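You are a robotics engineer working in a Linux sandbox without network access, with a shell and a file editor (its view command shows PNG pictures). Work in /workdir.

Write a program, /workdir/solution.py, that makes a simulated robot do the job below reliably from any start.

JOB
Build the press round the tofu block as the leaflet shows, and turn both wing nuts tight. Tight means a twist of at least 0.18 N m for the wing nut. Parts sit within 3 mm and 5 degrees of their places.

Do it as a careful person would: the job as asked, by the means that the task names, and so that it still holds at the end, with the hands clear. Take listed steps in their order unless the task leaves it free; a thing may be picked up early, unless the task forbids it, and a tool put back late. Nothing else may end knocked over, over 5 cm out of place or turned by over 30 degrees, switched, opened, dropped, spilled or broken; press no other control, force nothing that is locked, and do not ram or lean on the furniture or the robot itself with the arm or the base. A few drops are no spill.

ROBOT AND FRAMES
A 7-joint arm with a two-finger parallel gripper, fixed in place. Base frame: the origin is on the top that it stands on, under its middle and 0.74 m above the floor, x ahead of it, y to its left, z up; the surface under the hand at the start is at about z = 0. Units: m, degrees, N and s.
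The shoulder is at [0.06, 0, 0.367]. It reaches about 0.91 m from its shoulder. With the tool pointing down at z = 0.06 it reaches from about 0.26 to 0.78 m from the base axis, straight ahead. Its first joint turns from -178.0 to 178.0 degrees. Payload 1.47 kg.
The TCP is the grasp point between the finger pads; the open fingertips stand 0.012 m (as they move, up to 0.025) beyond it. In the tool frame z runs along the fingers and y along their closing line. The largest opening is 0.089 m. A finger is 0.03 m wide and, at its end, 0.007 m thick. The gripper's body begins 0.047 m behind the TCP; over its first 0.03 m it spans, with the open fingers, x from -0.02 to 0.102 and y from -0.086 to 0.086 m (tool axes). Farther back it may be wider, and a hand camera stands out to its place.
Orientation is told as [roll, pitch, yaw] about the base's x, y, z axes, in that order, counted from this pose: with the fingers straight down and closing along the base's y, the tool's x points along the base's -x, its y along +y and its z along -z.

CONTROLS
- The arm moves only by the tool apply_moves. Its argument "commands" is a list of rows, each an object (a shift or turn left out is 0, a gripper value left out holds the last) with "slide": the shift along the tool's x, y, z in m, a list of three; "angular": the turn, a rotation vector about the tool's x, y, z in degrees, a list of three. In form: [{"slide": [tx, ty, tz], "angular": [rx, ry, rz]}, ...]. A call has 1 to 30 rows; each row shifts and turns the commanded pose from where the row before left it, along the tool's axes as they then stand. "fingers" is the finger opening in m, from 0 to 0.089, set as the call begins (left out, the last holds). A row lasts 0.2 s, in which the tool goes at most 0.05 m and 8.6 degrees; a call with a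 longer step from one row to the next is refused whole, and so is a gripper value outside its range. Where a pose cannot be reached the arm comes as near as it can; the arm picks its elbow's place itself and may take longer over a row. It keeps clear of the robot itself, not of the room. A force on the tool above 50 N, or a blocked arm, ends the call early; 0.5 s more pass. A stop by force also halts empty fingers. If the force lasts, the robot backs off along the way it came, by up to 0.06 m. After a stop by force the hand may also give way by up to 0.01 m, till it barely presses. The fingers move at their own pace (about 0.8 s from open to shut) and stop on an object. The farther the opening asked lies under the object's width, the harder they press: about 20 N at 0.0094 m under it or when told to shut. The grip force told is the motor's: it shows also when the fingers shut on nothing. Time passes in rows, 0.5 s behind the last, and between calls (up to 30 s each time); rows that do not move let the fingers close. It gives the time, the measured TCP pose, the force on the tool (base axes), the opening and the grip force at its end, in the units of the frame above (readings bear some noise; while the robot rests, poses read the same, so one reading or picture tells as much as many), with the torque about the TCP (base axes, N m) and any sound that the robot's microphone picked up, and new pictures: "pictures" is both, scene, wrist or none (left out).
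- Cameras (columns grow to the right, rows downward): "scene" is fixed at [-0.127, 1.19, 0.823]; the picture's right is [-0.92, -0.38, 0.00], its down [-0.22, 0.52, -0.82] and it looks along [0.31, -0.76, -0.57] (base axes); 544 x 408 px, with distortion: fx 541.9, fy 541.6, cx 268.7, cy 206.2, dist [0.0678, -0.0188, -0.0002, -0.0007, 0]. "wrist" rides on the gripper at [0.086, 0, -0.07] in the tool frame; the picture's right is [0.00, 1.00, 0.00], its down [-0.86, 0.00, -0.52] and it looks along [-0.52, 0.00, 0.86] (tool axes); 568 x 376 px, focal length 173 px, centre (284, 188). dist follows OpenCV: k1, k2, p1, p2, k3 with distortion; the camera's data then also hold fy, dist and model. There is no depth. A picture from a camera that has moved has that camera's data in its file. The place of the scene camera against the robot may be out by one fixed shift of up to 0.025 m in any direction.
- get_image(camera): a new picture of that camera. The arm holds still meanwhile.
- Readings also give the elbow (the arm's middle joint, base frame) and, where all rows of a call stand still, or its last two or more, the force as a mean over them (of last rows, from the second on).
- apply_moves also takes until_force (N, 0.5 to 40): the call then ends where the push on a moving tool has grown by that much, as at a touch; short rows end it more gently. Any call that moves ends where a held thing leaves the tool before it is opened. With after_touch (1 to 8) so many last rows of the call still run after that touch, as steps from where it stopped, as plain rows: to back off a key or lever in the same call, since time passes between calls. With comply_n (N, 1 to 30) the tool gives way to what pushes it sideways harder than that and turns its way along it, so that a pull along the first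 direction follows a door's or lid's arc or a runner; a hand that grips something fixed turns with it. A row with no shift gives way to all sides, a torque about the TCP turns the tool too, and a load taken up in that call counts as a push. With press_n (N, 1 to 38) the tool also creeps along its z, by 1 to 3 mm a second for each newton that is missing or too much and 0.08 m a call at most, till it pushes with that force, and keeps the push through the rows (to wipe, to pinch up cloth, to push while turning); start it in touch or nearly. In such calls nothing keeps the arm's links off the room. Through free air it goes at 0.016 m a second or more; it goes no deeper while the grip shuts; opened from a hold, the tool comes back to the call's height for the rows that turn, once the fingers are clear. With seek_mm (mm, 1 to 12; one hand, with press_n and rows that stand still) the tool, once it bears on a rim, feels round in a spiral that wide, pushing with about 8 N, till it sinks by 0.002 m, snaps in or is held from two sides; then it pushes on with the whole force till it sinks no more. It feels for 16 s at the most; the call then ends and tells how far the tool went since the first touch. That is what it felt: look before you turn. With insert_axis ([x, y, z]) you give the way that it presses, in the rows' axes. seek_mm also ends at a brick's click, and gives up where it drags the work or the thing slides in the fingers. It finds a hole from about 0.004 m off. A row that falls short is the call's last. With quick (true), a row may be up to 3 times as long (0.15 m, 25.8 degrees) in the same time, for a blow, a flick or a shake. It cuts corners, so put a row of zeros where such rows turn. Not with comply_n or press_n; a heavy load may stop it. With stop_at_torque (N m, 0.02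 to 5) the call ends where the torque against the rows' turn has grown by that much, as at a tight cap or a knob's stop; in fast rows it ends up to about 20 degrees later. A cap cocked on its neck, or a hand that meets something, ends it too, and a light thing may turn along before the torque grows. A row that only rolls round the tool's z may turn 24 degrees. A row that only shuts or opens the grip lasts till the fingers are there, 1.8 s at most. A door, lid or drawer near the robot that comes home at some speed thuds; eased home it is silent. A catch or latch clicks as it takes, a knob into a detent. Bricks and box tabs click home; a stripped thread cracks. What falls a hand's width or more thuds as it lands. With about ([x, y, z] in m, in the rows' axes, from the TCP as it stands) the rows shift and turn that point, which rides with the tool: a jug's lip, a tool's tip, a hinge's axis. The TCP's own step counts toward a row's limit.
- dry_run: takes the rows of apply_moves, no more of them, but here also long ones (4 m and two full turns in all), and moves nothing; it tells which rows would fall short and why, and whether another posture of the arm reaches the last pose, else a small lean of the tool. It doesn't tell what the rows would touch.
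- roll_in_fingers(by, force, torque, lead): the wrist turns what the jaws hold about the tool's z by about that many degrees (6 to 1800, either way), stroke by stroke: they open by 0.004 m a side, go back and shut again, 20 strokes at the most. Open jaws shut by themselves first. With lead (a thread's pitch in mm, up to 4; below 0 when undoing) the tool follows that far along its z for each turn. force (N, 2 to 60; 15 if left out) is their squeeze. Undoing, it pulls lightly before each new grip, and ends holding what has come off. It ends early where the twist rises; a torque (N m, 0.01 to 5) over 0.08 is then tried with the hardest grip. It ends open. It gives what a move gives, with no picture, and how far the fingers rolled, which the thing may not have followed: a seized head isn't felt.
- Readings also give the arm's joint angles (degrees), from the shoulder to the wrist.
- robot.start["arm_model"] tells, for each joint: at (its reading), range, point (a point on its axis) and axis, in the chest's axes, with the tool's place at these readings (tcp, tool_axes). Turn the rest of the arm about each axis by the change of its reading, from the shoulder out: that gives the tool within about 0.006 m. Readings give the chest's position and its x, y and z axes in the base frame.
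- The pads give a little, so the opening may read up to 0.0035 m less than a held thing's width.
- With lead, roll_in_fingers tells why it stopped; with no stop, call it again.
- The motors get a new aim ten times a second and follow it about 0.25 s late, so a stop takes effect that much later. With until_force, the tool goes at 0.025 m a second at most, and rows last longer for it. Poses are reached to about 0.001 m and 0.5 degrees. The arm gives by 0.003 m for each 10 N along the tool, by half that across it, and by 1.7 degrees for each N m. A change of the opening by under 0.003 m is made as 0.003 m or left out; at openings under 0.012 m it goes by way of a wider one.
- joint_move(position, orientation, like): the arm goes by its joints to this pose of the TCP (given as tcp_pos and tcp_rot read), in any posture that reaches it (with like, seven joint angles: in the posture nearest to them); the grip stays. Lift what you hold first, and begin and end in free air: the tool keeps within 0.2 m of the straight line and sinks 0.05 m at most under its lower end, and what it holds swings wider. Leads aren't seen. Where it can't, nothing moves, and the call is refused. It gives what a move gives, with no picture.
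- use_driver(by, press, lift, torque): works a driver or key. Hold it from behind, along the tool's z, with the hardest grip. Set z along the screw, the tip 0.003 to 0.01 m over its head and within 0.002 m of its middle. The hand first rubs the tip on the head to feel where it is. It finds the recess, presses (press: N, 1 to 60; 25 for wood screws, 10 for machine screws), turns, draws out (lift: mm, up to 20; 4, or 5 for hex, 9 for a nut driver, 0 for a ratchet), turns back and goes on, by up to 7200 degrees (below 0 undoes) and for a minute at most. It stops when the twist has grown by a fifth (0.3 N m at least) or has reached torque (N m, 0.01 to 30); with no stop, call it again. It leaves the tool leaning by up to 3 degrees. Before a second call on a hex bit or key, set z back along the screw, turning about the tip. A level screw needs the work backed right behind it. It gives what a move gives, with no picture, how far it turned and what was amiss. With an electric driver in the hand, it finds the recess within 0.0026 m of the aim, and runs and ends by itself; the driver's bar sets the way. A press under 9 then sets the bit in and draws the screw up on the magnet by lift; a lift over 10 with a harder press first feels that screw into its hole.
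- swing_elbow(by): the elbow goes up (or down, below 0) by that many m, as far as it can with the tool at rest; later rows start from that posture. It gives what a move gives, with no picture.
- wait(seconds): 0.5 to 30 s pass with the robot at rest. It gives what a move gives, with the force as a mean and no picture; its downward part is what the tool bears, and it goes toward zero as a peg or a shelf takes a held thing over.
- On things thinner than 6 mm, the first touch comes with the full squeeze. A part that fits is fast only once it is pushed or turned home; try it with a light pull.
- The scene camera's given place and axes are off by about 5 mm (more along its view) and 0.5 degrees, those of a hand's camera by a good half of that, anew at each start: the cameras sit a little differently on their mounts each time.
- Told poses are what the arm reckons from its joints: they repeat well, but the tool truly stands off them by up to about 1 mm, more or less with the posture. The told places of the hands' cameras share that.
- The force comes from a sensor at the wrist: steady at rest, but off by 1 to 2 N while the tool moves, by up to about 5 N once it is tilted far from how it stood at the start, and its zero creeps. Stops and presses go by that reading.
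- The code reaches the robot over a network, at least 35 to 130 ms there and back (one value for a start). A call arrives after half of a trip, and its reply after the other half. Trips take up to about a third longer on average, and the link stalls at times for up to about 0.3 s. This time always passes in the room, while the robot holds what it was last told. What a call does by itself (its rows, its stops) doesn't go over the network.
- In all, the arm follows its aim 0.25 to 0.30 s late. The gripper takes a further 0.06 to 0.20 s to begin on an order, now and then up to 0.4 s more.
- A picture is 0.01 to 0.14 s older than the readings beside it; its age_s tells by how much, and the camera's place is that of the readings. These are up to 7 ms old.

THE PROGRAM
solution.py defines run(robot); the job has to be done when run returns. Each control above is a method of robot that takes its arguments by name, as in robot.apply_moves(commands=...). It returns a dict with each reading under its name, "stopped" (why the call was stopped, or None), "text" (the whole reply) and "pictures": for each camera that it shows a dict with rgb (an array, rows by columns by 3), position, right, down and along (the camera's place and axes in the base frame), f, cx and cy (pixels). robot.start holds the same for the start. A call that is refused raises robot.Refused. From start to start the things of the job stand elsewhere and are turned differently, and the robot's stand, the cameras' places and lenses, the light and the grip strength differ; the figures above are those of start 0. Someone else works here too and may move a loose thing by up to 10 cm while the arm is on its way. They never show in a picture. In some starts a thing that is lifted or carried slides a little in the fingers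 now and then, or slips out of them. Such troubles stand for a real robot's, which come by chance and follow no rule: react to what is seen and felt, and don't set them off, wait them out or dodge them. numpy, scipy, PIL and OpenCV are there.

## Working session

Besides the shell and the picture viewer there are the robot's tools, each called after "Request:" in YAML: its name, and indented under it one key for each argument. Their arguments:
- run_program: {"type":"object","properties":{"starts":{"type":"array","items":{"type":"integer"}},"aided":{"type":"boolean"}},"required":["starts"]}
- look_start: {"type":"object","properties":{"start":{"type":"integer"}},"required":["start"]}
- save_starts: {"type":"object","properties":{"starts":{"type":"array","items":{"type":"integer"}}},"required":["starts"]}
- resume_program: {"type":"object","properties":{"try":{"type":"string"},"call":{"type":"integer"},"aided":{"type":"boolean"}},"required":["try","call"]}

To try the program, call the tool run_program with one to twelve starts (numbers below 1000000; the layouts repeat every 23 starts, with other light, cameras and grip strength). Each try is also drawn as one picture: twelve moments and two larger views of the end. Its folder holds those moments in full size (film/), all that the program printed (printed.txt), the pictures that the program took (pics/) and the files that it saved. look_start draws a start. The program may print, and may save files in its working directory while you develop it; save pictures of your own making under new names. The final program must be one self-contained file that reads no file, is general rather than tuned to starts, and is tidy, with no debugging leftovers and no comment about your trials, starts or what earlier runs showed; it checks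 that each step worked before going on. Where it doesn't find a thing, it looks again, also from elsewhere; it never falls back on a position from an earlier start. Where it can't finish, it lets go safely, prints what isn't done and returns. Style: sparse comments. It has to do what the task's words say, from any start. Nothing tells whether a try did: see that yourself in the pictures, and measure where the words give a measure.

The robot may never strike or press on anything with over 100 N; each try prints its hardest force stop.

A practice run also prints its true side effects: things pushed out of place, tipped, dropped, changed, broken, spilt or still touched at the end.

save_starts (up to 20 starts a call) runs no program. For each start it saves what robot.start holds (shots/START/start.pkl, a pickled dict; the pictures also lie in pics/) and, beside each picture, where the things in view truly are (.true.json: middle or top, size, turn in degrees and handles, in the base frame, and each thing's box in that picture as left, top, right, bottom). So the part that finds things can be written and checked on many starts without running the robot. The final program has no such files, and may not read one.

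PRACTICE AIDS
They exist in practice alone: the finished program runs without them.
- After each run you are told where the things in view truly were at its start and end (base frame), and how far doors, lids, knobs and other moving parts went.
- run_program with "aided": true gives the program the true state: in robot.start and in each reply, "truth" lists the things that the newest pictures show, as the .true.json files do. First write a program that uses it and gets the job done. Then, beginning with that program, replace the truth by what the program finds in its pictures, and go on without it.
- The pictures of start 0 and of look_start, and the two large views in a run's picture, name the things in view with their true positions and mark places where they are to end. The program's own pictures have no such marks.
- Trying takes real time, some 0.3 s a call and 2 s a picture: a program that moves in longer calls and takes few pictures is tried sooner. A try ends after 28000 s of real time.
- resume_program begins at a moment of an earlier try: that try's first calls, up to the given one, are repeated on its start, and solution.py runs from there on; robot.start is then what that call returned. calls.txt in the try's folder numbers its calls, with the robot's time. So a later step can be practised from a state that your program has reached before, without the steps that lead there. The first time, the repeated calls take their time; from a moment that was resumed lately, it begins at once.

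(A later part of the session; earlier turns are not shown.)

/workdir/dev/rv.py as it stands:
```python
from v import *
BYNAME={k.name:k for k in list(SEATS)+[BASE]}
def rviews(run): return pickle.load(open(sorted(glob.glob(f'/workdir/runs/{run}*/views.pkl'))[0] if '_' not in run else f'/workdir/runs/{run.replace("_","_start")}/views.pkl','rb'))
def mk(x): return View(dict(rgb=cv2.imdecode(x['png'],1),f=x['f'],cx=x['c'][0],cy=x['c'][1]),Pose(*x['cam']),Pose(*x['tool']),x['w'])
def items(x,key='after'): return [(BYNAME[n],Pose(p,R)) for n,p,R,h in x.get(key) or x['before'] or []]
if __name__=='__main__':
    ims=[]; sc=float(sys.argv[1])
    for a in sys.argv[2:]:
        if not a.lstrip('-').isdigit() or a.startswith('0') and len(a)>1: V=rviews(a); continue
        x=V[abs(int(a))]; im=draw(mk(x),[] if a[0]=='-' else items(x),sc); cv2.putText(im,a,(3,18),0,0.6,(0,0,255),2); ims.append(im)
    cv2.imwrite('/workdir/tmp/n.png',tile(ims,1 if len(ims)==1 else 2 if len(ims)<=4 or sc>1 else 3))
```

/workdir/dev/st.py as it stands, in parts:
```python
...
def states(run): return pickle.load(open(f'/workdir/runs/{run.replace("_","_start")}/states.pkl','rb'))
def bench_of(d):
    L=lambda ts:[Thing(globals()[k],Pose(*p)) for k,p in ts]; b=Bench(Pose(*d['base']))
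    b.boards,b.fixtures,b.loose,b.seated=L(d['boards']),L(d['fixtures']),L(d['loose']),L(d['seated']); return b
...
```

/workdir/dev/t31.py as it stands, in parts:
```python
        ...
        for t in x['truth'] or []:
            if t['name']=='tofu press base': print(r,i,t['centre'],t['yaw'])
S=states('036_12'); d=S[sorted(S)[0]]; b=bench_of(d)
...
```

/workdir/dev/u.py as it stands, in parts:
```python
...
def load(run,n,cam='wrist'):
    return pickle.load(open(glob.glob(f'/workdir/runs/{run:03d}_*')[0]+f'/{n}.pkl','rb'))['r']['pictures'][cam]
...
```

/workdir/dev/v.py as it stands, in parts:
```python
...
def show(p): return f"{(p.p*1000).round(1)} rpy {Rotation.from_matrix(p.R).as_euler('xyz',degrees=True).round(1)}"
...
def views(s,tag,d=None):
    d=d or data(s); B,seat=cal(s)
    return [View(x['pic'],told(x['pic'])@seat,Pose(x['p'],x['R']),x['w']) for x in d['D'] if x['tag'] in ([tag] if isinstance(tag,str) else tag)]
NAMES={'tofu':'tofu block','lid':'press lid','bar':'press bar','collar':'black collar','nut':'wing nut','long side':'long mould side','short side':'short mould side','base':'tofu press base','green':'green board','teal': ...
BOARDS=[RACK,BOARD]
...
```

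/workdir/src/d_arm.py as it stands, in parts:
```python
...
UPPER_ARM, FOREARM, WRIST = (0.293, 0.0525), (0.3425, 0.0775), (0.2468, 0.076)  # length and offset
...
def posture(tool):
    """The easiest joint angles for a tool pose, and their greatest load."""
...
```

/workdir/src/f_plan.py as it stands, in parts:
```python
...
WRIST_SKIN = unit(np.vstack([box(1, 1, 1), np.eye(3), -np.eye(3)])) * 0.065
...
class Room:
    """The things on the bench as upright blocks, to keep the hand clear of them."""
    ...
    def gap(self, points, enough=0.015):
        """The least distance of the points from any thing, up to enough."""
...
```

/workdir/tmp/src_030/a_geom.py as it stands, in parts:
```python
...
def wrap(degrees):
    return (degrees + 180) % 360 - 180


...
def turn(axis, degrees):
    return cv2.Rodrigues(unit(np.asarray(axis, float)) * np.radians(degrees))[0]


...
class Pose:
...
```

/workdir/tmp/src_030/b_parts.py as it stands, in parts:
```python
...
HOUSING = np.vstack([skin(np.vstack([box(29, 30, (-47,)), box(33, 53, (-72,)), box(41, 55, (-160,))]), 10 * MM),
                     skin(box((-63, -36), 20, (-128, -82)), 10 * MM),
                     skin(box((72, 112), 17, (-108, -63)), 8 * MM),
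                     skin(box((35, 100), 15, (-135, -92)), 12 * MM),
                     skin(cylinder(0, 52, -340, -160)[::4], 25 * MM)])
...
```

```bash
cd /workdir; cat dev/sm.sh dev/lg.sh dev/rep.py; dev/sm.sh 034_16 | cut -c1-170 | sed -n 1,200p | grep -n "" | sed -n '/collar/,$p' | head -60
```

```text
#!/bin/bash
# summary of a run's log
if [[ $1 == *_* ]]; then f=/workdir/runs/${1/_/_start}/log.txt; else f=$(ls /workdir/runs/$1*/log.txt|head -1); fi
grep -v '^ *[mj] ' $f | grep -v '> travel\|> let_go\|> lower\|> look_at\|= sight\|> line_up\|> take\|> squeeze\|> present' | grep -v '^ \{4,\}[a-z].* rpy'| sed 's/  */ /g; s/\[ /[/g; s/\. / /g; s/\.\]/]/g; s/ \]/]/g' | cut -c1-150
#!/bin/bash
# lg.sh run from to
if [[ $1 == *_* ]]; then f=/workdir/runs/${1/_/_start}/log.txt; else f=$(ls /workdir/runs/$1*/log.txt|head -1); fi
awk -v a=$2 -v b=$3 '{ if ($1=="m"||$1=="j") n=$2; else if (NF>1 && $(NF-1)=="call") n=$NF; if (n>=a && n<=b) print }' $f | sed "s/^ *//; s/  */ /g; s/, /,/g; s/\[ /[/g; s/\. / /g; s/\.\]/]/g; s/ \]/]/g; s/until_force/uf/; s/'//g; s/: the force on the tool changed.*/ F/; s/ t [0-9.]* / /" | cut -c1-${4:-230}
"compact report on runs"
import sys,glob,re
for f in sorted(sum([glob.glob(f'/workdir/runs/{r}_*/log.txt') for r in sys.argv[1:]],[]),key=lambda f:(f[14:17],int(re.search(r'start(\d+)',f)[1]))):
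    L=open(f).read().split('\n'); out=[]; n=0; last=''
    for l in L:
        w=l.split()
        if not w: continue
        if w[0] in 'mj' and len(w)>2: n=w[1]
        if l.startswith('> mount_part'): out.append('|'+l[13:15]+n)
        if 'seek_mm' in l: out.append('s' if 'sank' in l else 'S')
        if '> put_down' in l: out.append('p')
        if '> push' in l: out.append('>')
        if 'heard' in l or 'thud' in l: out.append(f'(snd {n})')
        if 'left the tool' in l and 'fingers' not in l and w[0] in 'mj': out.append(f'(left {n})')
        if w[0]=='!' and l.split('(',1)[1]+n!=last: last=l.split('(',1)[1]+n; out.append(f' !{w[1]}@{n} ')
    print(f[14:-8].replace('start',''),''.join(out))
110:> mount_part collar call 229
111: > find collar call 229
112: > attempt collar [317.7 104 16] rpy [0 -0 0.3] call 229
113: > approach collar [317.7 104 16] rpy [0 -0 0.3]  call 229
114: = recognise 0.8338 collar [317.8 103.1 16] rpy [-0 0 0.6] TRUE d [-0.2 0.1 -0] yaw -60.0 tilt 0 v59
115: = recognise 0.8056 collar [317.8 102.9 16] rpy [-0 -0 0.2] TRUE d [-0.2 -0.1 -0] yaw -60.0 tilt 0 v60
116: > reach_for collar [317.8 102.9 16] rpy [-0 -0 0.2]  call 235
117: = inspect_grip 0.9492 vs grasp [-0.6 -0.9 -0.2] rpy [0.1 -0 0.2] TRUE d [-0.4 -0.5 -0.8] yaw -60.0 tilt 0 v61
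118: = inspect_grip 0.901 vs grasp [-0.8 -1.3 -0.2] rpy [0.1 -0.1 0.2] TRUE d [-0.1 -1 -1.3] yaw -28.0 tilt 0 v62
119: = locate_base 0.5546 [296.1 289 -0] rpy [0 -0 91.5] TRUE d [-0.9 1 -70] yaw -88.0 tilt 0
120: = inspect_grip 0.8501 vs grasp [-0.8 -1.1 -0.1] rpy [0.2 -0.1 0.2] TRUE d [0.3 -1 -0.9] yaw -28.0 tilt 0 v63
121: = locate_base 0.5308 [296.2 289 -0] rpy [0 -0 91.6] TRUE d [-0.8 1 -70] yaw -88.0 tilt 0
122: > insert [98 0 126] rpy [0 0 -60] call 250
123: = locate_base 0.4848 [295 289.3 -0] rpy [0 -0 92.5] TRUE d [-0 1.3 -70] yaw -88.0 tilt 0
124: = confirm 0.5362 [97.1 0.3 126.1] rpy [0.3 0.3 -60] TRUE d [-0.5 0.2 0.1] yaw -21.0 tilt 0 v65
125:> mount_part collar call 260
126: > find collar call 260
127: > attempt collar [342.9 -24.3 16] rpy [-0 -0 -0.5] call 260
128: > approach collar [342.9 -24.3 16] rpy [-0 -0 -0.5]  call 260
129: = recognise 0.8114 collar [342.6 -24.8 16] rpy [-0 -0 -0.6] TRUE d [-0.4 0.2 -0] yaw -121.0 tilt 0 v66
130: = recognise 0.7888 collar [342.9 -24.8 16] rpy [-0 -0 -0.5] TRUE d [-0.1 0.2 -0] yaw -121.0 tilt 0 v67
131: > reach_for collar [342.9 -24.8 16] rpy [-0 -0 -0.5]  call 265
132: = inspect_grip 0.9286 vs grasp [0.1 -1 -0.1] rpy [0.3 0 0.1] TRUE d [-0.3 -0.8 -0.6] yaw -121.0 tilt 0 v68
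133: = inspect_grip 0.859 vs grasp [-0.3 -1.4 -0.7] rpy [0.5 -0 0.1] TRUE d [-0.1 -1 -1.5] yaw -118.0 tilt 0 v69
134: = locate_base 0.3483 [294.6 289.5 -0] rpy [0 -0 92.6] TRUE d [-0.4 1.5 -70] yaw -88.0 tilt 0
135: = inspect_grip 0.8086 vs grasp [-0.1 -1.6 -0.7] rpy [0.6 0 0.1] TRUE d [-0.3 -1.1 -1.1] yaw -118.0 tilt 0 v70
136: = locate_base 0.3345 [294.8 289.7 0] rpy [0 -0 92.7] TRUE d [-0.2 1.7 -70] yaw -88.0 tilt 0
137: > insert [-98 0 126] rpy [0 0 -90] call 278
138: = locate_base 0.4565 [294.7 288.9 0] rpy [0 -0 92.5] TRUE d [-0.3 0.9 -70] yaw -88.0 tilt 0
139: = locate_base 0.3938 [295.1 288.3 -0] rpy [0 -0 92.3] TRUE d [0.1 0.3 -70] yaw -88.0 tilt 0
140: ! confirm Failed("the collar doesn't sit right")
141: ! attempt Failed("the collar doesn't sit right")
142: > recover collar [299.5 188.7 134.2] rpy [0.1 0.1 2.5] call 289
143: > look_round [0.2995 0.1887 0.1342] call 290
144: > find collar call 294
145: > look_round [0.2951 0.2883 -0] call 294
146: > attempt collar [291.6 147.1 12.3] rpy [-4 -87.5 -174] call 298
147: > approach collar [291.6 147.1 12.3] rpy [-4 -87.5 -174]  call 298
148: ! recognise Lost("the collar isn't where it was")
149: ! approach Lost("the collar isn't where it was")
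150: ! attempt Lost("the collar isn't where it was")
151: > recover collar [291.6 147.1 12.3] rpy [-4 -87.5 -174] call 301
152: > look_round [0.2916 0.1471 0.0123] call 303
153: > find collar call 307
154: > look_round [0.2951 0.2883 -0] call 307
155: > attempt collar [292.1 147.4 12.3] rpy [85.5 -22.2 96.6] call 311
156: > approach collar [292.1 147.4 12.3] rpy [85.5 -22.2 96.6]  call 311
157: ! recognise Lost("the collar isn't where it was")
158: ! approach Lost("the collar isn't where it was")
159: ! attempt Lost("the collar isn't where it was")
160: > recover collar [292.1 147.4 12.3] rpy [85.5 -22.2 96.6] call 314
161: > look_round [0.2921 0.1474 0.0123] call 316
162: > find collar call 320
163: > look_round [0.2951 0.2883 -0] call 320
164: > attempt collar [291.6 147.4 12.2] rpy [87.6 -22.3 95.2] call 324
165: > approach collar [291.6 147.4 12.2] rpy [87.6 -22.3 95.2]  call 324
166: ! recognise Lost("the collar isn't where it was")
167: ! approach Lost("the collar isn't where it was")
168: ! attempt Lost("the collar isn't where it was")
169: > recover collar [291.6 147.4 12.2] rpy [87.6 -22.3 95.2] call 327
```

```bash
cd /workdir; dev/lg.sh 034_16 250 258 200;  dev/lg.sh 034_16 276 286 200; cd dev; python3 rv.py 1.4 034_16 63 64 70 71
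```

```text
> insert [98 0 126] rpy [0 0 -60] call 250
m 251 1 [-0.1 0.1 0] {} [293.5 388.5 174.1] [0.0,0.0,-88.5] w 23.0 g 21.7 F [0.1,-0.3,0.3] T [0.04,0.02,0.0] 
m 252 13 [0 0 10.1] {uf: 3.5} [293.7 388.6 165.4] [0.0,0.0,-88.5] w 23.0 g 22.1 F [0.0,-0.9,2.6] T [-0.01,0.06,0.0] 
m 253 11 [0 0 15.4] {uf: 3.5} [293.3 388.4 163] [0.0,0.0,-88.5] w 22.2 g 21.6 F [0.7,0.2,-0.1] T [-0.03,0.11,0.0] stopped in row 3 F
m 254 2 [0 0 0] {press_n: 6,seek_mm: 4} [290.5 386.7 146.9] [-0.3,0.1,-88.6] w 22.2 g 22.4 F [0.8,-0.8,0.9] T [0.05,0.03,0.0] stopped in row 2: it sank and bears again,or is held from t ouch: [-0.003,
m 255 1 [0 0 0] {fingers: 0.036} [290.5 386.7 146.8] [-0.4,0.1,-88.6] w 35.5 g 0.1 F [0.4,-0.2,-0.3] T [0.02,0.06,0.0] 
m 256 4 [0.1 0 -35] {} [290.8 387 181.9] [-0.3,0.1,-88.6] w 35.5 g 0.0 F [0.2,-0.3,-0.2] T [0.03,0.05,0.0] 
> look_at [0.2902 0.3854 0.1258] 70 0.22 call 257
> travel [327.5 356.1 220] rpy [180 0 129.1] call 257
m 258 3 [0 -0.1 -27.6] {} [290.9 386.4 209.5] [-0.4,0.1,-88.6] w 35.5 g 0.1 F [-0.3,-0.4,-0.2] T [0.05,-0.03,0.0] 
m 276 1 [0.8 0.3 10] {} [299.4 192.1 187] [0.0,-0.5,-87.5] w 23.0 g 22.1 F [0.4,0.0,0.5] T [-0.02,0.09,-0.01] 
m 277 3 [0.1 0 12.4] {uf: 5} [299.7 193.7 174.5] [0.0,-0.5,-87.5] w 23.0 g 21.8 F [-0.2,-0.1,0.2] T [-0.01,0.0,0.0] 
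= inspect_grip 0.8086 vs grasp [-0.1 -1.6 -0.7] rpy [0.6 0 0.1] TRUE d [-0.3 -1.1 -1.1] yaw -118.0 tilt 0 v70
= locate_base 0.3345 [294.8 289.7 0] rpy [0 -0 92.7] TRUE d [-0.2 1.7 -70] yaw -88.0 tilt 0
= sight None [294.8 289.7 0] rpy [0 -0 92.7] TRUE d [-0.2 1.7 -70] yaw -88.0 tilt 0
> insert [-98 0 126] rpy [0 0 -90] call 278
m 279 1 [0.4 0.1 0.1] {} [299.7 193.5 174.4] [0.0,-0.5,-87.5] w 23.0 g 21.5 F [-0.1,0.0,0.1] T [-0.01,0.01,0.0] 
m 280 13 [0.1 0 9.8] {uf: 3.5} [299.8 193.7 165.9] [0.0,-0.5,-87.5] w 23.0 g 21.8 F [0.5,0.0,0.4] T [0.0,0.08,-0.01] stopped in row 13 F
m 281 2 [0 0 0] {press_n: 6,seek_mm: 4} [299.7 191 154.5] [-0.2,-0.6,-87.5] w 22.2 g 22.3 F [0.4,0.4,0.5] T [-0.02,0.08,0.0] stopped in row 2: it sank and bears again,or is held from t uch: [-0.0002,-
m 282 1 [0 0 0] {fingers: 0.036} [299.7 191 154.4] [-0.2,-0.6,-87.5] w 35.5 g 0.2 F [0.5,0.0,0.1] T [-0.03,0.09,0.0] 
m 283 4 [-0.4 0 -35] {} [299.9 191.3 189.3] [-0.2,-0.5,-87.4] w 35.5 g 0.1 F [0.2,0.1,0.2] T [-0.03,0.06,0.01] 
> look_at [0.2996 0.1892 0.1329] 70 0.22 call 284
> travel [332.8 152.6 220] rpy [180 0 138.3] call 284
m 285 3 [-0.2 -0.1 -20.1] {} [299.7 191.3 209.5] [-0.2,-0.5,-87.4] w 35.5 g 0.1 F [0.2,-0.1,-0.4] T [-0.01,0.06,0.0] 
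j 286 [333 152 221] [32 -21 -3 157 -1 44 -108] [0 -0 -0 -0 -0 0 0] w 35.5 g 0.0 
= locate_base 0.4565 [294.7 288.9 0] rpy [0 -0 92.5] TRUE d [-0.3 0.9 -70] yaw -88.0 tilt 0
```

View /workdir/tmp/n.png

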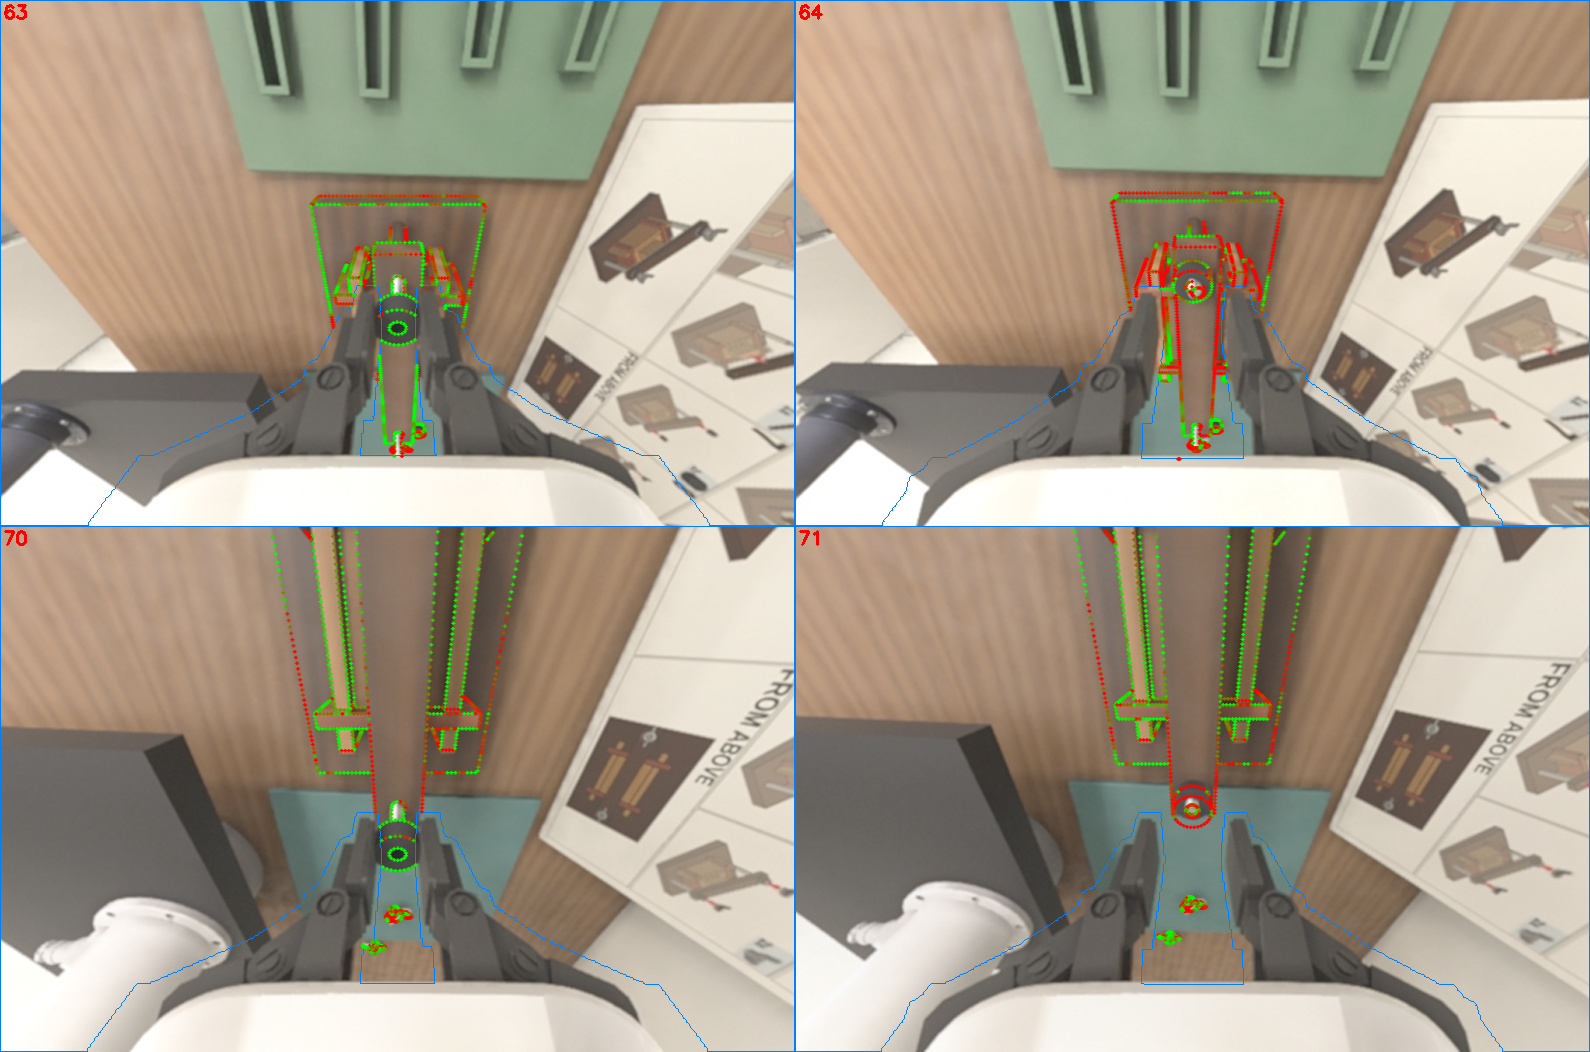

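```bash
cd /workdir; python3 dev/rep.py 030 034; for r in 030_1 030_2 030_4 034_13 034_16 034_17 034_20 034_22; do echo $r; grep -E "> mount_part|seek_mm" runs/${r/_/_start}/log.txt | sed -E 's/.*> mount_part (..).*/\1/; s/.*row [0-9]+: (.{8}).*(\[[^]]*\]).*/\1\2/; s/0\.00/./g' | tr '\n' ' '; echo; done
```

```text
030_1 |to38(left 60) !inspect_grip@65 |lo111|lo137|sh163s|sh189S|li215|ba242|co273|co297s|wi328p|wi466p(snd 493)(left 493) !travel@493 p
030_2 |to38(left 54)|lo72(left 85) !inspect_grip@89 |lo125|sh149|sh176|li203|ba230|co256s|co282pp(snd 327)(left 327) !travel@327 |wi361 !approach@367  !approach@377  !approach@387  !approach@397  !approach@407  !approach@417  !approach@427 p|wi558 !take@566  !inspect_grip@581 p
030_4 |to38(left 52)|lo68|lo92|sh118|sh143|li170|ba198|co224|co248 !take@257 |wi286p|wi425(left 437) !inspect_grip@437  !approach@469  !approach@496  !approach@527  !inspect_grip@545  !approach@577  !approach@608  !approach@639  !approach@672  !approach@703  !approach@734  !approach@767  !inspect_grip@797 p
034_12 |to38(left 57)(left 59) !inspect_grip@63 (left 96)(left 97) !inspect_grip@102 (left 126) !inspect_grip@126 (left 150)(left 153) !inspect_grip@156  !approach@167  !travel@172  !approach@176  !approach@181  !approach@186  !approach@191  !approach@197  !approach@202  !approach@208  !approach@213  !approach@218  !approach@223  !approach@229  !mount_part@234 
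034_13 |to38(left 54)(left 56)|lo74S|lo102|sh125|sh152|li179|ba209s|co237|co268|wi297p !travel@316 p !inspect_grip@339 |wi456p
034_16 |to38|lo70|lo94s|sh119s|sh145S|li169|ba201|co228s|co259s !confirm@288  !recognise@300  !recognise@313  !recognise@326  !recognise@339  !recognise@352  !recognise@365  !approach@371  !recognise@383  !recognise@396  !recognise@409  !recognise@422  !recognise@435  !recognise@448  !recognise@461  !recognise@474  !mount_part@480 
034_17 |to38(left 64) !travel@64 p|lo103(snd 119)(left 119) !travel@119 |lo149p(snd 164)(left 164) !travel@164 |sh195 !recognise@212 |sh244|li269|ba298|co323|co351s|wi384p|wi514>p
034_20 |to38|lo74|lo103|sh128s|sh154|li181|ba212|co237|co265|wi294>p|wi450>p
034_22 |to38|lo72|lo98|sh122|sh152|li179 !reach_for@188 |ba224|co250|co278|wi304p|wi439>p(snd 472)(left 472) !travel@472 p(left 491) !inspect_grip@495 p
030_1
to lo lo sh it sank [.05, -.09, -.07] sh      m 213 2 [0. 0. 0.] {'press_n': 6, 'seek_mm': 4} t 412.7 [342.5 180.1  95.5] [0.3, -19.9, 179.1] w 10.0 g 27.4 F [2.0, 0.5, 1.8] T [-0.05, 0.11, -0.06]  ouch: [-.18, .08, -.08] li ba co co it sank [-.03, -.17, -.01] wi wi 
030_2
to lo lo sh sh li ba co it sank [-.02, .1, -.07] co wi wi 
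030_4
to lo lo sh sh li ba co co wi wi 
034_13
to lo      m 97 2 [0. 0. 0.] {'press_n': 6, 'seek_mm': 4} t 197.6 [368.9 298.   91.6] [0.0, 0.2, -87.1] w 10.1 g 28.1 F [1.2, 3.4, 3.9] T [-0.01, -0.11, -0.21]  ouch: [.04, -.28, -.12] lo sh sh li ba it sank [-.19, .17, -.06] co co wi wi 
034_16
to lo lo it sank [-.01, -.02, -.64] sh it sank [-.09, 0.0, -0.0251] sh      m 167 2 [0. 0. 0.] {'press_n': 6, 'seek_mm': 4} t 294.4 [305.8 233.6  96.1] [-0.9, -19.5, -178.6] w 10.1 g 21.7 F [1.4, 5.2, 5.7] T [0.2, 0.06, 0.08]  uch: [-.06, -.39, -.03] li ba co it sank [-.3, -.04, -.07] co it sank [-.02, -.29, -0.0114] 
034_17
to lo lo sh sh li ba co co it sank [-.1, -.37, -.02] wi wi 
034_20
to lo lo sh it sank [-.02, -.22, 0.0] sh li ba co co wi wi 
034_22
to lo lo sh sh li ba co co wi wi 
```

```bash
cd /workdir; dev/lg.sh 034_13 46 60 220;  dev/lg.sh 034_17 55 66 220
```

```text
> reach_for tofu [196.5 33.1 27.4] rpy [-0 0 90.3]  call 46
m 47 2 [-0.3 4.6 6] {fingers: 0.0697} [216.8 33.2 81.3] [-22.0,0.1,-89.9] w 69.5 g 0.1 F [-0.4,-0.5,0.1] T [0.08,-0.05,-0.04] 
m 48 18 [0 0 35.6] {uf: 4} [203.5 33.1 47.7] [-22.0,0.0,-89.9] w 69.5 g 0.1 F [-0.2,-0.4,0.0] T [0.06,-0.04,-0.04] 
> take tofu [196.5 33.1 27.4] rpy [-0 0 90.3]  call 48
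> squeeze_gently 0.06167 call 48
m 49 5 [0 0 0] {fingers: 0.0635} [203.2 33.1 47.7] [-22.0,0.0,-89.9] w 63.7 g 0.1 F [-0.4,-0.3,0.0] T [0.05,-0.07,-0.03] 
m 50 2 [0 0 0] {} [203.2 33.1 47.7] [-22.0,0.0,-89.9] w 63.7 g 0.1 F [-0.4,-0.3,0.0] T [0.05,-0.07,-0.03] 
m 51 5 [0 0 0] {fingers: 0.0604} [203.2 33.1 47.7] [-22.0,0.0,-89.9] w 60.8 g 0.5 F [0.1,-0.3,0.1] T [0.04,-0.06,-0.03] 
m 52 2 [0 0 0] {} [203.2 33.1 47.7] [-22.0,0.0,-89.9] w 60.8 g 0.0 F [0.0,-0.2,0.0] T [0.04,-0.08,-0.02] 
m 53 5 [0 0 0] {fingers: 0.0573} [203.1 33.1 47.8] [-22.0,0.0,-89.9] w 57.6 g 2.1 F [-0.5,-0.4,0.5] T [0.07,-0.03,-0.02] 
m 54 2 [0 0 0] {} [203.2 33.1 47.8] [-22.0,0.0,-89.9] w 57.6 g 2.5 F [-1.0,-0.3,0.8] T [0.07,-0.07,-0.06] stopped in row 1: the held thing left the tool; the commande
m 55 5 [0 0 0] {fingers: 0.0542} [203.3 33 48] [-21.9,0.0,-89.9] w 54.7 g 2.7 F [-0.3,-0.3,1.1] T [0.01,-0.02,-0.03] 
m 56 2 [0 0 0] {} [203.2 33 48] [-21.9,0.0,-89.9] w 54.7 g 3.0 F [-0.2,-0.5,0.7] T [0.05,0.0,-0.02] stopped in row 1: the held thing left the tool; the commande
m 57 5 [0 0 0] {fingers: 0.0511} [203.3 33.1 48.2] [-22.1,0.0,-89.9] w 52.9 g 5.2 F [-0.2,-0.1,1.1] T [0.04,0.01,-0.05] 
m 58 2 [0 0 0] {} [203.3 33 48.2] [-22.0,0.0,-89.9] w 52.9 g 5.1 F [-0.2,-0.2,0.8] T [0.06,-0.01,-0.03] 
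m 59 5 [0 -6 -14.8] {uf: 15} [202.9 32.9 64.2] [-22.0,0.0,-89.9] w 52.9 g 5.2 F [-0.5,-0.4,-1.9] T [0.03,-0.06,-0.03] 
= inspect_grip 0.2517 vs grasp [0.1 0.1 -0.6] rpy [-0 0 0.2] TRUE d [0.1 0 -0.6] yaw -90.0 tilt 2 v17
> line_up [0 0 46] rpy [0 0 0] call 60
> travel [338.9 298.6 138.5] rpy [-158 0 92.8] [338.9 298.6 66.8] rpy [-158 0 92.8] call 60
m 55 2 [0 0 0] {} [205.6 -9.1 47.9] [-22.1,0.0,-89.8] w 57.2 g 1.6 F [-0.5,-0.1,0.7] T [0.02,-0.06,-0.02] 
m 56 5 [0 0 0] {fingers: 0.0542} [205.8 -9.1 48] [-22.1,0.0,-89.8] w 55.6 g 2.4 F [0.4,0.0,1.4] T [0.03,-0.02,0.01] 
m 57 2 [0 0 0] {} [205.7 -9.1 48] [-22.1,0.0,-89.8] w 55.6 g 2.6 F [0.2,-0.2,1.1] T [0.05,-0.04,0.02] 
m 58 5 [0 0 0] {fingers: 0.0511} [205.7 -9.2 48.5] [-22.2,0.0,-89.8] w 52.4 g 5.3 F [-0.2,-0.2,1.7] T [0.06,-0.01,-0.03] 
m 59 2 [0 0 0] {} [205.7 -9.2 48.5] [-22.2,0.0,-89.8] w 52.4 g 5.4 F [0.0,0.1,1.6] T [0.02,0.0,0.0] 
m 60 4 [0 -6 -14.8] {uf: 15} [205.4 -9.4 63.6] [-22.0,0.0,-89.9] w 52.4 g 5.4 F [-0.5,0.0,-1.6] T [0.02,-0.09,-0.01] 
= inspect_grip 0.2466 vs grasp [-0.2 0.1 -0.7] rpy [-0.2 0 -0.1] TRUE d [-0.3 -0.7 -0.3] yaw -90.0 tilt 2 v17
> line_up [0 0 46] rpy [0 0 0] call 61
> travel [309.7 252.3 138.6] rpy [-157.8 0 91.1] [309.7 252.3 66.9] rpy [-157.8 0 91.1] call 61
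m 62 5 [0 -28.1 -69.5] {} [204.8 -8.9 139.2] [-22.0,0.0,-89.8] w 52.4 g 5.6 F [-0.3,0.1,-1.6] T [0.01,-0.07,0.0] 
> travel [309.7 252.3 138.6] rpy [-157.8 0 91.1] [309.7 252.3 66.9] rpy [-157.8 0 91.1] call 62
m 63 6 [0 -31.8 -78.8] {} [205.7 -9.2 223.9] [-21.9,0.0,-89.8] w 52.4 g 5.5 F [-0.3,-0.3,-1.5] T [0.06,-0.06,-0.02] 
j 64 [314 196 218] [57 32 -29 103 -153 -71 104] [2 -1 -11 7 1 1 -12] w 52.0 g 4.2 the held thing left the tool; the commanded pose is now the 
! travel Failed(the arm stopped on its way (the held thing left the tool; the commanded pose is now the measured one))
! travel Failed(the arm stopped on its way (the held thing left the tool; the commanded pose is now the measured one))
! line_up Failed(the arm stopped on its way (the held thing left the tool; the commanded pose is now the measured one))
! attempt Failed(the arm stopped on its way (the held thing left the tool; the commanded pose is now the measured one))
> recover tofu [198.7 -9.7 42.7] rpy [-0.2 0 90] call 64
> put_down call 64
> travel [159.7 352.2 78.6] rpy [-157.8 -0 90.1] [159.7 352.2 38.6] rpy [-157.8 -0 90.1] call 64
j 65 [158 353 138] [69 35 -13 111 -147 -53 122] [2 0 -2 -0 1 -0 -1] w 52.0 g 3.9 
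m 66 3 [0 22.7 55.6] {} [159.7 352.9 78.5] [-22.2,-0.1,-89.8] w 52.0 g 3.6 F [-0.3,-0.4,-1.5] T [0.06,-0.07,-0.02] 
= inspect_grip 0.2438 vs grasp [-0.2 0.1 -0.7] rpy [-0.2 0 -0.1] TRUE d [0.9 -0.4 1.6] yaw -90.0 tilt 6 v18
```

```bash
cd /workdir; dev/sm.sh 034_17 | sed -n '/mount_part long side call 103/,/mount_part short side call 244/p' | cut -c1-160; cat > dev/moved.py <<'E'
"things that moved while not the one being handled"
from rv import *
for r in sys.argv[1:]:
  for f in sorted(glob.glob(f'/workdir/runs/{r.replace("_","_start")}{"" if "_" in r else "_*"}/views.pkl')):
    V=pickle.load(open(f,'rb')); known={}
    for i,x in enumerate(V):
        for t in x['truth'] or []:
            if t['name'] in('tofu press base','tofu press leaflet','green board','teal board') or t['name'] not in NAMES.values():
                o=known.get(t['name'])
                if o and (np.linalg.norm(np.subtract(o['centre'],t['centre']))>0.0025 or abs(wrap(o['yaw']-t['yaw']))>1.5): print(f[14:-10],'v',i,t['name'],(np.subtract(t['centre'],o['centre'])*1000).round(),t['yaw']-o['yaw'])
                known[t['name']]=t
E
cd dev; python3 moved.py 030 034
```

```text
034_start13 v 75 tofu press leaflet [9. 1. 0.] 1.0
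034_start17 v 90 tofu press base [ 1. -3.  0.] -1.0
```

```bash
cd /workdir; dev/sm.sh 034_17 | sed -n '/mount_part long side/,/mount_part lid/p' | grep -v "> find\|> approach\|> reach_for\|locate_base" | cut -c1-160 | head -70; dev/lg.sh 034_13 310 320 200
```

```text
> mount_part long side call 104
 > attempt long side [272.6 539.9 41] rpy [0 -0 -89.2] call 104
 = recognise 0.8528 long side [272.4 540.2 41] rpy [0 -0 -89.2] TRUE d [0.4 0.2 0] yaw -89.0 tilt 0 v25
 = recognise 0.7898 long side [272.6 540.2 41] rpy [0 -0 -89.2] TRUE d [0.6 0.2 -0] yaw -89.0 tilt 0 v26
 = inspect_grip 0.8177 vs grasp [0.8 0.1 -0.4] rpy [-0 -0.2 -0.3] TRUE d [0.1 -0.6 -0.6] yaw -89.0 tilt 0 v27
 ! travel Failed('the arm stopped on its way (the held thing left the tool; the commanded pose is now the measured one)')
 ! travel Failed('the arm stopped on its way (the held thing left the tool; the commanded pose is now the measured one)')
 ! line_up Failed('the arm stopped on its way (the held thing left the tool; the commanded pose is now the measured one)')
 ! attempt Failed('the arm stopped on its way (the held thing left the tool; the commanded pose is now the measured one)')
 > recover long side [273.1 539.4 56.4] rpy [-0 -0.1 -89.7] call 119
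 > look_round [0.3238 0.4235 0.2064] call 121
 > attempt long side [197.1 539 40.9] rpy [-0 -0 -89] call 125
 = recognise 0.8072 long side [197.6 538.1 41] rpy [0 -0 -89.2] TRUE d [0.6 -0.9 -0] yaw -89.0 tilt 0 v30
 = recognise 0.7682 long side [197.7 538.3 40.9] rpy [-0 0 -89.2] TRUE d [0.7 -0.7 -0.1] yaw -89.0 tilt 0 v31
 = inspect_grip 0.7918 vs grasp [-0 -0 -0.1] rpy [-0 0.1 -0.3] TRUE d [0.8 0.1 0.1] yaw -89.0 tilt 0 v32
 = inspect_grip 0.7702 vs grasp [-0.3 0.3 -0.9] rpy [-0.1 0.1 -0.3] TRUE d [-0.3 -0.3 -0.8] yaw 91.0 tilt 0 v33
 = inspect_grip 0.7949 vs grasp [-0.5 0.4 -0.5] rpy [-0.1 0.1 -0.5] TRUE d [-0.7 -0.7 -0.7] yaw 91.0 tilt 0 v34
 > insert [0 -36 51] rpy [0 0 0] call 143
 = confirm 0.8638 [0.8 -36.9 50.6] rpy [-0.3 -0.1 -0.1] TRUE d [0.4 -0.4 -0.6] yaw 91.0 tilt 0 v35
> mount_part long side call 150
 > attempt long side [342.4 439.3 47.2] rpy [36.6 7.4 104.1] call 150
 = recognise 0.8552 long side [342.2 439.8 47.1] rpy [36.9 8 104.1] TRUE d [0.2 -0.2 0.1] yaw -75.0 tilt 37 v36
 = recognise 0.7227 long side [342.3 440 47.7] rpy [37 7.8 103.8] TRUE d [0.3 0 0.7] yaw -75.0 tilt 37 v37
 = inspect_grip 0.7995 vs grasp [-0.2 -0.3 -0.4] rpy [0.1 -0.1 -0.2] TRUE d [0.3 -0.1 0.3] yaw -76.0 tilt 38 v38
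 > put_down call 162
 ! travel Failed('the arm stopped on its way (the held thing left the tool; the commanded pose is now the measured one)')
 ! put_down Failed('the arm stopped on its way (the held thing left the tool; the commanded pose is now the measured one)')
 ! attempt Failed('the arm stopped on its way (the held thing left the tool; the commanded pose is now the measured one)')
 > recover long side [342.3 439.9 63.3] rpy [37.2 8 103.6] call 164
 > look_round [0.4099 0.3109 0.1174] call 167
 > attempt long side [424 276.2 31] rpy [0 0 106.5] call 171
 = recognise 0.8682 long side [424.3 277 31] rpy [0 0 106.6] TRUE d [0.3 0 -0] yaw -73.0 tilt 0 v41
 = recognise 0.7688 long side [424.5 276.7 30.9] rpy [0 0 106.6] TRUE d [0.5 -0.3 -0.1] yaw -73.0 tilt 0 v42
 = inspect_grip 0.7941 vs grasp [-0.4 -0.1 -0.3] rpy [0.1 0.3 -0.3] TRUE d [0.4 -0.3 -0.4] yaw -73.0 tilt 1 v43
 = inspect_grip 0.8033 vs grasp [-0.4 -0.1 -0.5] rpy [0.1 0.4 -0.5] TRUE d [0.6 -0 -0] yaw -88.0 tilt 0 v44
 = inspect_grip 0.8493 vs grasp [-0.2 -0.2 -0.3] rpy [0.1 0.5 -0.4] TRUE d [0.7 -0.4 -0.8] yaw -88.0 tilt 0 v45
 > insert [0 36 51] rpy [0 0 0] call 189
 = confirm 0.8712 [-0 36.3 50.6] rpy [0.3 0.3 0.1] TRUE d [-0.1 -0.8 -0.4] yaw -88.0 tilt 0 v46
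> mount_part short side call 196
 > attempt short side [356.9 548.6 37] rpy [-0 0 -88.9] call 196
 = recognise 0.5895 short side [355.9 517.7 77.4] rpy [178.1 56.5 89.2] TRUE d [4.9 -24.3 40.4] yaw -89.0 tilt 11 v47
 = recognise 0.5197 short side [355.9 533.8 68.1] rpy [178.6 46.6 89.6] TRUE d [4.9 -8.2 31.1] yaw -89.0 tilt 11 v48
 = recognise 0.5178 short side [355.8 546.6 59.8] rpy [178.6 29.7 90] TRUE d [4.8 4.6 22.8] yaw -89.0 tilt 11 v49
 = recognise 0.6255 short side [355.6 545.6 60.6] rpy [176.9 29.9 89.6] TRUE d [4.6 3.6 23.6] yaw -89.0 tilt 11 v50
 ! recognise Lost("the short side isn't where it was")
 ! approach Lost("the short side isn't where it was")
 ! attempt Lost("the short side isn't where it was")
 > recover short side [355.6 545.6 60.6] rpy [176.9 29.9 89.6] call 213
 > look_round [0.3556 0.5456 0.0606] call 215
 > attempt short side [351.4 541.9 40.1] rpy [-9.9 1 -89] call 219
 = recognise 0.6234 short side [351 540 37.6] rpy [-12 -1 -89.1] TRUE d [-0 -2 0.6] yaw -89.0 tilt 11 v54
 = recognise 0.6193 short side [351 540.6 37.1] rpy [-11.6 -0.5 -89.3] TRUE d [0 -1.4 0.1] yaw -89.0 tilt 11 v55
 = inspect_grip 0.6424 vs grasp [-0.5 -0.2 0.1] rpy [0.1 0.2 -0.1] TRUE d [-0.3 -1.1 -0.9] yaw -89.0 tilt 11 v56
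 = inspect_grip 0.8497 vs grasp [-1.1 -0.3 0.8] rpy [0.1 0.1 -0.2] TRUE d [-0.2 -0.9 -0.1] yaw 1.0 tilt 1 v57
 = inspect_grip 0.7897 vs grasp [-1.1 -0.3 0.9] rpy [0.1 0 -0.2] TRUE d [0.3 -1 0.1] yaw 1.0 tilt 1 v58
 > insert [52 0 55] rpy [0 0 -90] call 237
 = confirm 0.8117 [51.8 0.2 55.1] rpy [-0.7 -0.7 -90.4] TRUE d [-0.8 -0.3 0.1] yaw 1.0 tilt 0 v59
> mount_part short side call 245
 > attempt short side [422.3 542.3 37] rpy [0 -0 -89.2] call 245
 = recognise 0.6288 short side [422 542.3 37] rpy [0 -0 -89.3] TRUE d [-0 -1.7 -0] yaw -89.0 tilt 0 v60
 = recognise 0.5827 short side [421.6 541.9 36.8] rpy [-1.3 -0.6 -89.2] TRUE d [-0.4 -2.1 -0.2] yaw -89.0 tilt 0 v61
 = inspect_grip 0.4975 vs grasp [-0.6 -0.5 -0.9] rpy [0.3 0.3 -0.1] TRUE d [-0.3 -1.5 -0.7] yaw -90.0 tilt 0 v62
 = inspect_grip 0.6258 vs grasp [-1.2 -0.4 0.7] rpy [0.2 0.2 -0.3] TRUE d [0.1 -1.3 1.2] yaw 1.0 tilt 1 v63
 = inspect_grip 0.6637 vs grasp [-1.3 -0.5 0.3] rpy [0.2 0.2 -0.3] TRUE d [0.3 -1.7 0.6] yaw 1.0 tilt 1 v64
 > insert [-52 0 55] rpy [0 0 -90] call 262
 = confirm 0.8066 [-51.4 0.3 54.9] rpy [-0.1 0.8 -90.6] TRUE d [-0.3 -0.6 -0] yaw 1.0 tilt 0 v65
> mount_part lid call 270
m 310 5 [0 0 -16] {uf: 15} [314.3 -41 48.8] [0.0,0.0,100.7] w 40.7 g 28.4 F [-0.1,-0.4,0.0] T [0.06,-0.02,0.02] 
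= inspect_grip 0.699 vs grasp [0.1 -1.1 -0.9] rpy [-0.7 -0.2 -0.2] TRUE d [0.1 0.8 -0.1] yaw 12.0 tilt 90 v74
> put_down call 311
> travel [388.2 -42.6 75.8] rpy [-179.9 -62.1 -117.3] [388.2 -42.6 35.8] rpy [-179.9 -62.1 -117.3] call 311
m 312 5 [0 0 -75.3] {} [314.2 -41 124.4] [0.0,0.0,100.7] w 40.7 g 27.8 F [0.0,-0.3,0.1] T [0.04,-0.02,0.01] 
refused joint_move it found no way there; nothing moved [25 62 -6 93 147 -79 -20]
refused joint_move it found no way there; nothing moved [71 21 -61 119 144 -55 -43]
j 313 [405 -98 268] [94 -0 -88 132 143 -43 -54] [-2 -2 2 0 -3 -1 2] w 40.7 g 27.7 
j 314 [437 -85 330] [71 21 -61 119 144 -55 -43] [-3 -2 4 1 -3 -1 3] w 40.7 g 28.1 
j 315 [388 -43 126] [25 62 -6 93 147 -79 -20] [-2 -0 2 0 -2 -1 1] w 40.7 g 27.8 
m 316 2 [-44.2 0.1 23.4] {} [378.1 -40.7 97.9] [0.5,62.2,63.2] w 40.7 g 27.3 F [-0.4,-0.5,-0.2] T [0.07,-0.06,-0.06] stopped in row 2: the arm was blocked (hand on something out
! travel Failed("the hand didnt get there (stopped in row 2: the arm was blocked (hand on something outside); the commanded pose is now the measured one)")
! put_down Failed("the hand didnt get there (stopped in row 2: the arm was blocked (hand on something outside); the commanded pose is now the measured one)")
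! attempt Failed("the hand didnt get there (stopped in row 2: the arm was blocked (hand on something outside); the commanded pose is now the measured one)")
> recover wing nut [313.1 -36.2 32.9] rpy [90.1 17.8 10.8] call 316
> put_down call 316
> travel [385.5 -40.7 74.7] rpy [-179.8 -66.1 -102.3] [385.5 -40.7 34.7] rpy [-179.8 -66.1 -102.3] call 316
m 317 3 [24.6 0.1 -13] {} [378 -41 125.5] [0.6,62.2,63.2] w 40.7 g 27.6 F [-0.4,-0.7,-0.3] T [0.06,-0.05,-0.07] 
j 318 [386 -41 125] [33 61 -6 104 138 -73 -16] [-2 0 2 0 -2 -1 2] w 40.7 g 28.2 
m 319 3 [-45.7 0.1 20.3] {} [387.1 -40.9 75.2] [-0.6,66.3,77.1] w 40.7 g 27.6 F [-0.5,-0.5,-0.5] T [0.03,-0.04,-0.02] 
= inspect_grip 0.7623 vs grasp [0.3 -1.2 -1] rpy [-1.6 -0.3 -0.2] TRUE d [0.4 -0.4 -0.9] yaw -29.0 tilt 24 v75
> lower call 320
```

```bash
cd /workdir; cat > dev/t35.py <<'E'
from st import *
for r in ['030_1','030_2','030_4','034_12','034_13','034_16','034_17','034_20','034_22','036_0']:
    S=states(r); b=bench_of(S[sorted(S)[0]]); print(r,[(getattr(t.kind,'name','?'),show(t.pose)) for t in b.fixtures[1:]])
S=states('034_13'); b=bench_of(S[(316,'recover')]); tool=Pose(*S[(316,'recover')]['aim']); q=posture(tool)[0]; print(q)
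wrist = WRIST_SKIN - WRIST[0] * Z - WRIST[1] * turn(Z, 18)[:, 0]
print(Room(b).gap(tool(wrist),1),Room(b).gap(tool(HOUSING),1),tool(wrist).mean(0))
E
cd dev; python3 t35.py
```

```text
030_1 [('leaflet', '[598.9 267.5   0. ] rpy [  0.   -0.  -90.4]'), ('?', '[302.3 533.4  -0.1] rpy [ -0.   -0.  -89.5]')]
030_2 [('leaflet', '[ 661.  -188.9   -0. ] rpy [   0.   -0. -135.]'), ('?', '[705.9 272.1  -0. ] rpy [   0.     0.  -138.4]')]
030_4 [('leaflet', '[604.9 268.5   0. ] rpy [ -0.   -0.  -89.7]'), ('?', '[306.8 594.4  -0.1] rpy [ -0.   -0.  -88.5]')]
034_12 [('leaflet', '[592.2 386.6   0. ] rpy [ -0.   -0.  -89.7]'), ('?', '[311.5 639.5  -0.1] rpy [ -0.  -0. -90.]')]
034_13 [('leaflet', '[598.7 297.3   0.1] rpy [ -0.   -0.  -91.4]'), ('?', '[312.2 613.2  -0.1] rpy [  0.   -0.  -89.4]')]
034_16 [('leaflet', '[588.5 275.9  -0. ] rpy [  0.    0.  -90.1]'), ('?', '[310.9 592.4  -0.1] rpy [ -0.   -0.  -89.9]')]
034_17 [('leaflet', '[596.4 249.1   0. ] rpy [ -0.   -0.  -92.4]'), ('?', '[311.6 560.4  -0.1] rpy [ -0.   -0.  -88.9]')]
034_20 [('leaflet', '[591.8 254.7  -0. ] rpy [  0.   -0.  -89.1]'), ('?', '[313.8 585.3  -0. ] rpy [ -0.    0.  -90.9]')]
034_22 [('leaflet', '[ 678.1 -164.     0. ] rpy [  -0.     0.  -136.1]'), ('?', '[709.  267.6  -0. ] rpy [   0.    -0.  -134.6]')]
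036_0 [('leaflet', '[596.6 197.7   0.1] rpy [ -0.   -0.  -90.3]'), ('?', '[307.5 508.4  -0.1] rpy [ -0.   -0.  -87.1]')]
[ 55.2142  43.6856 -35.8558 125.437  -17.4504  66.7224 148.    ]
0.011208352613340123 0.06832365978185378 [0.5145 0.1725 0.149 ]
```

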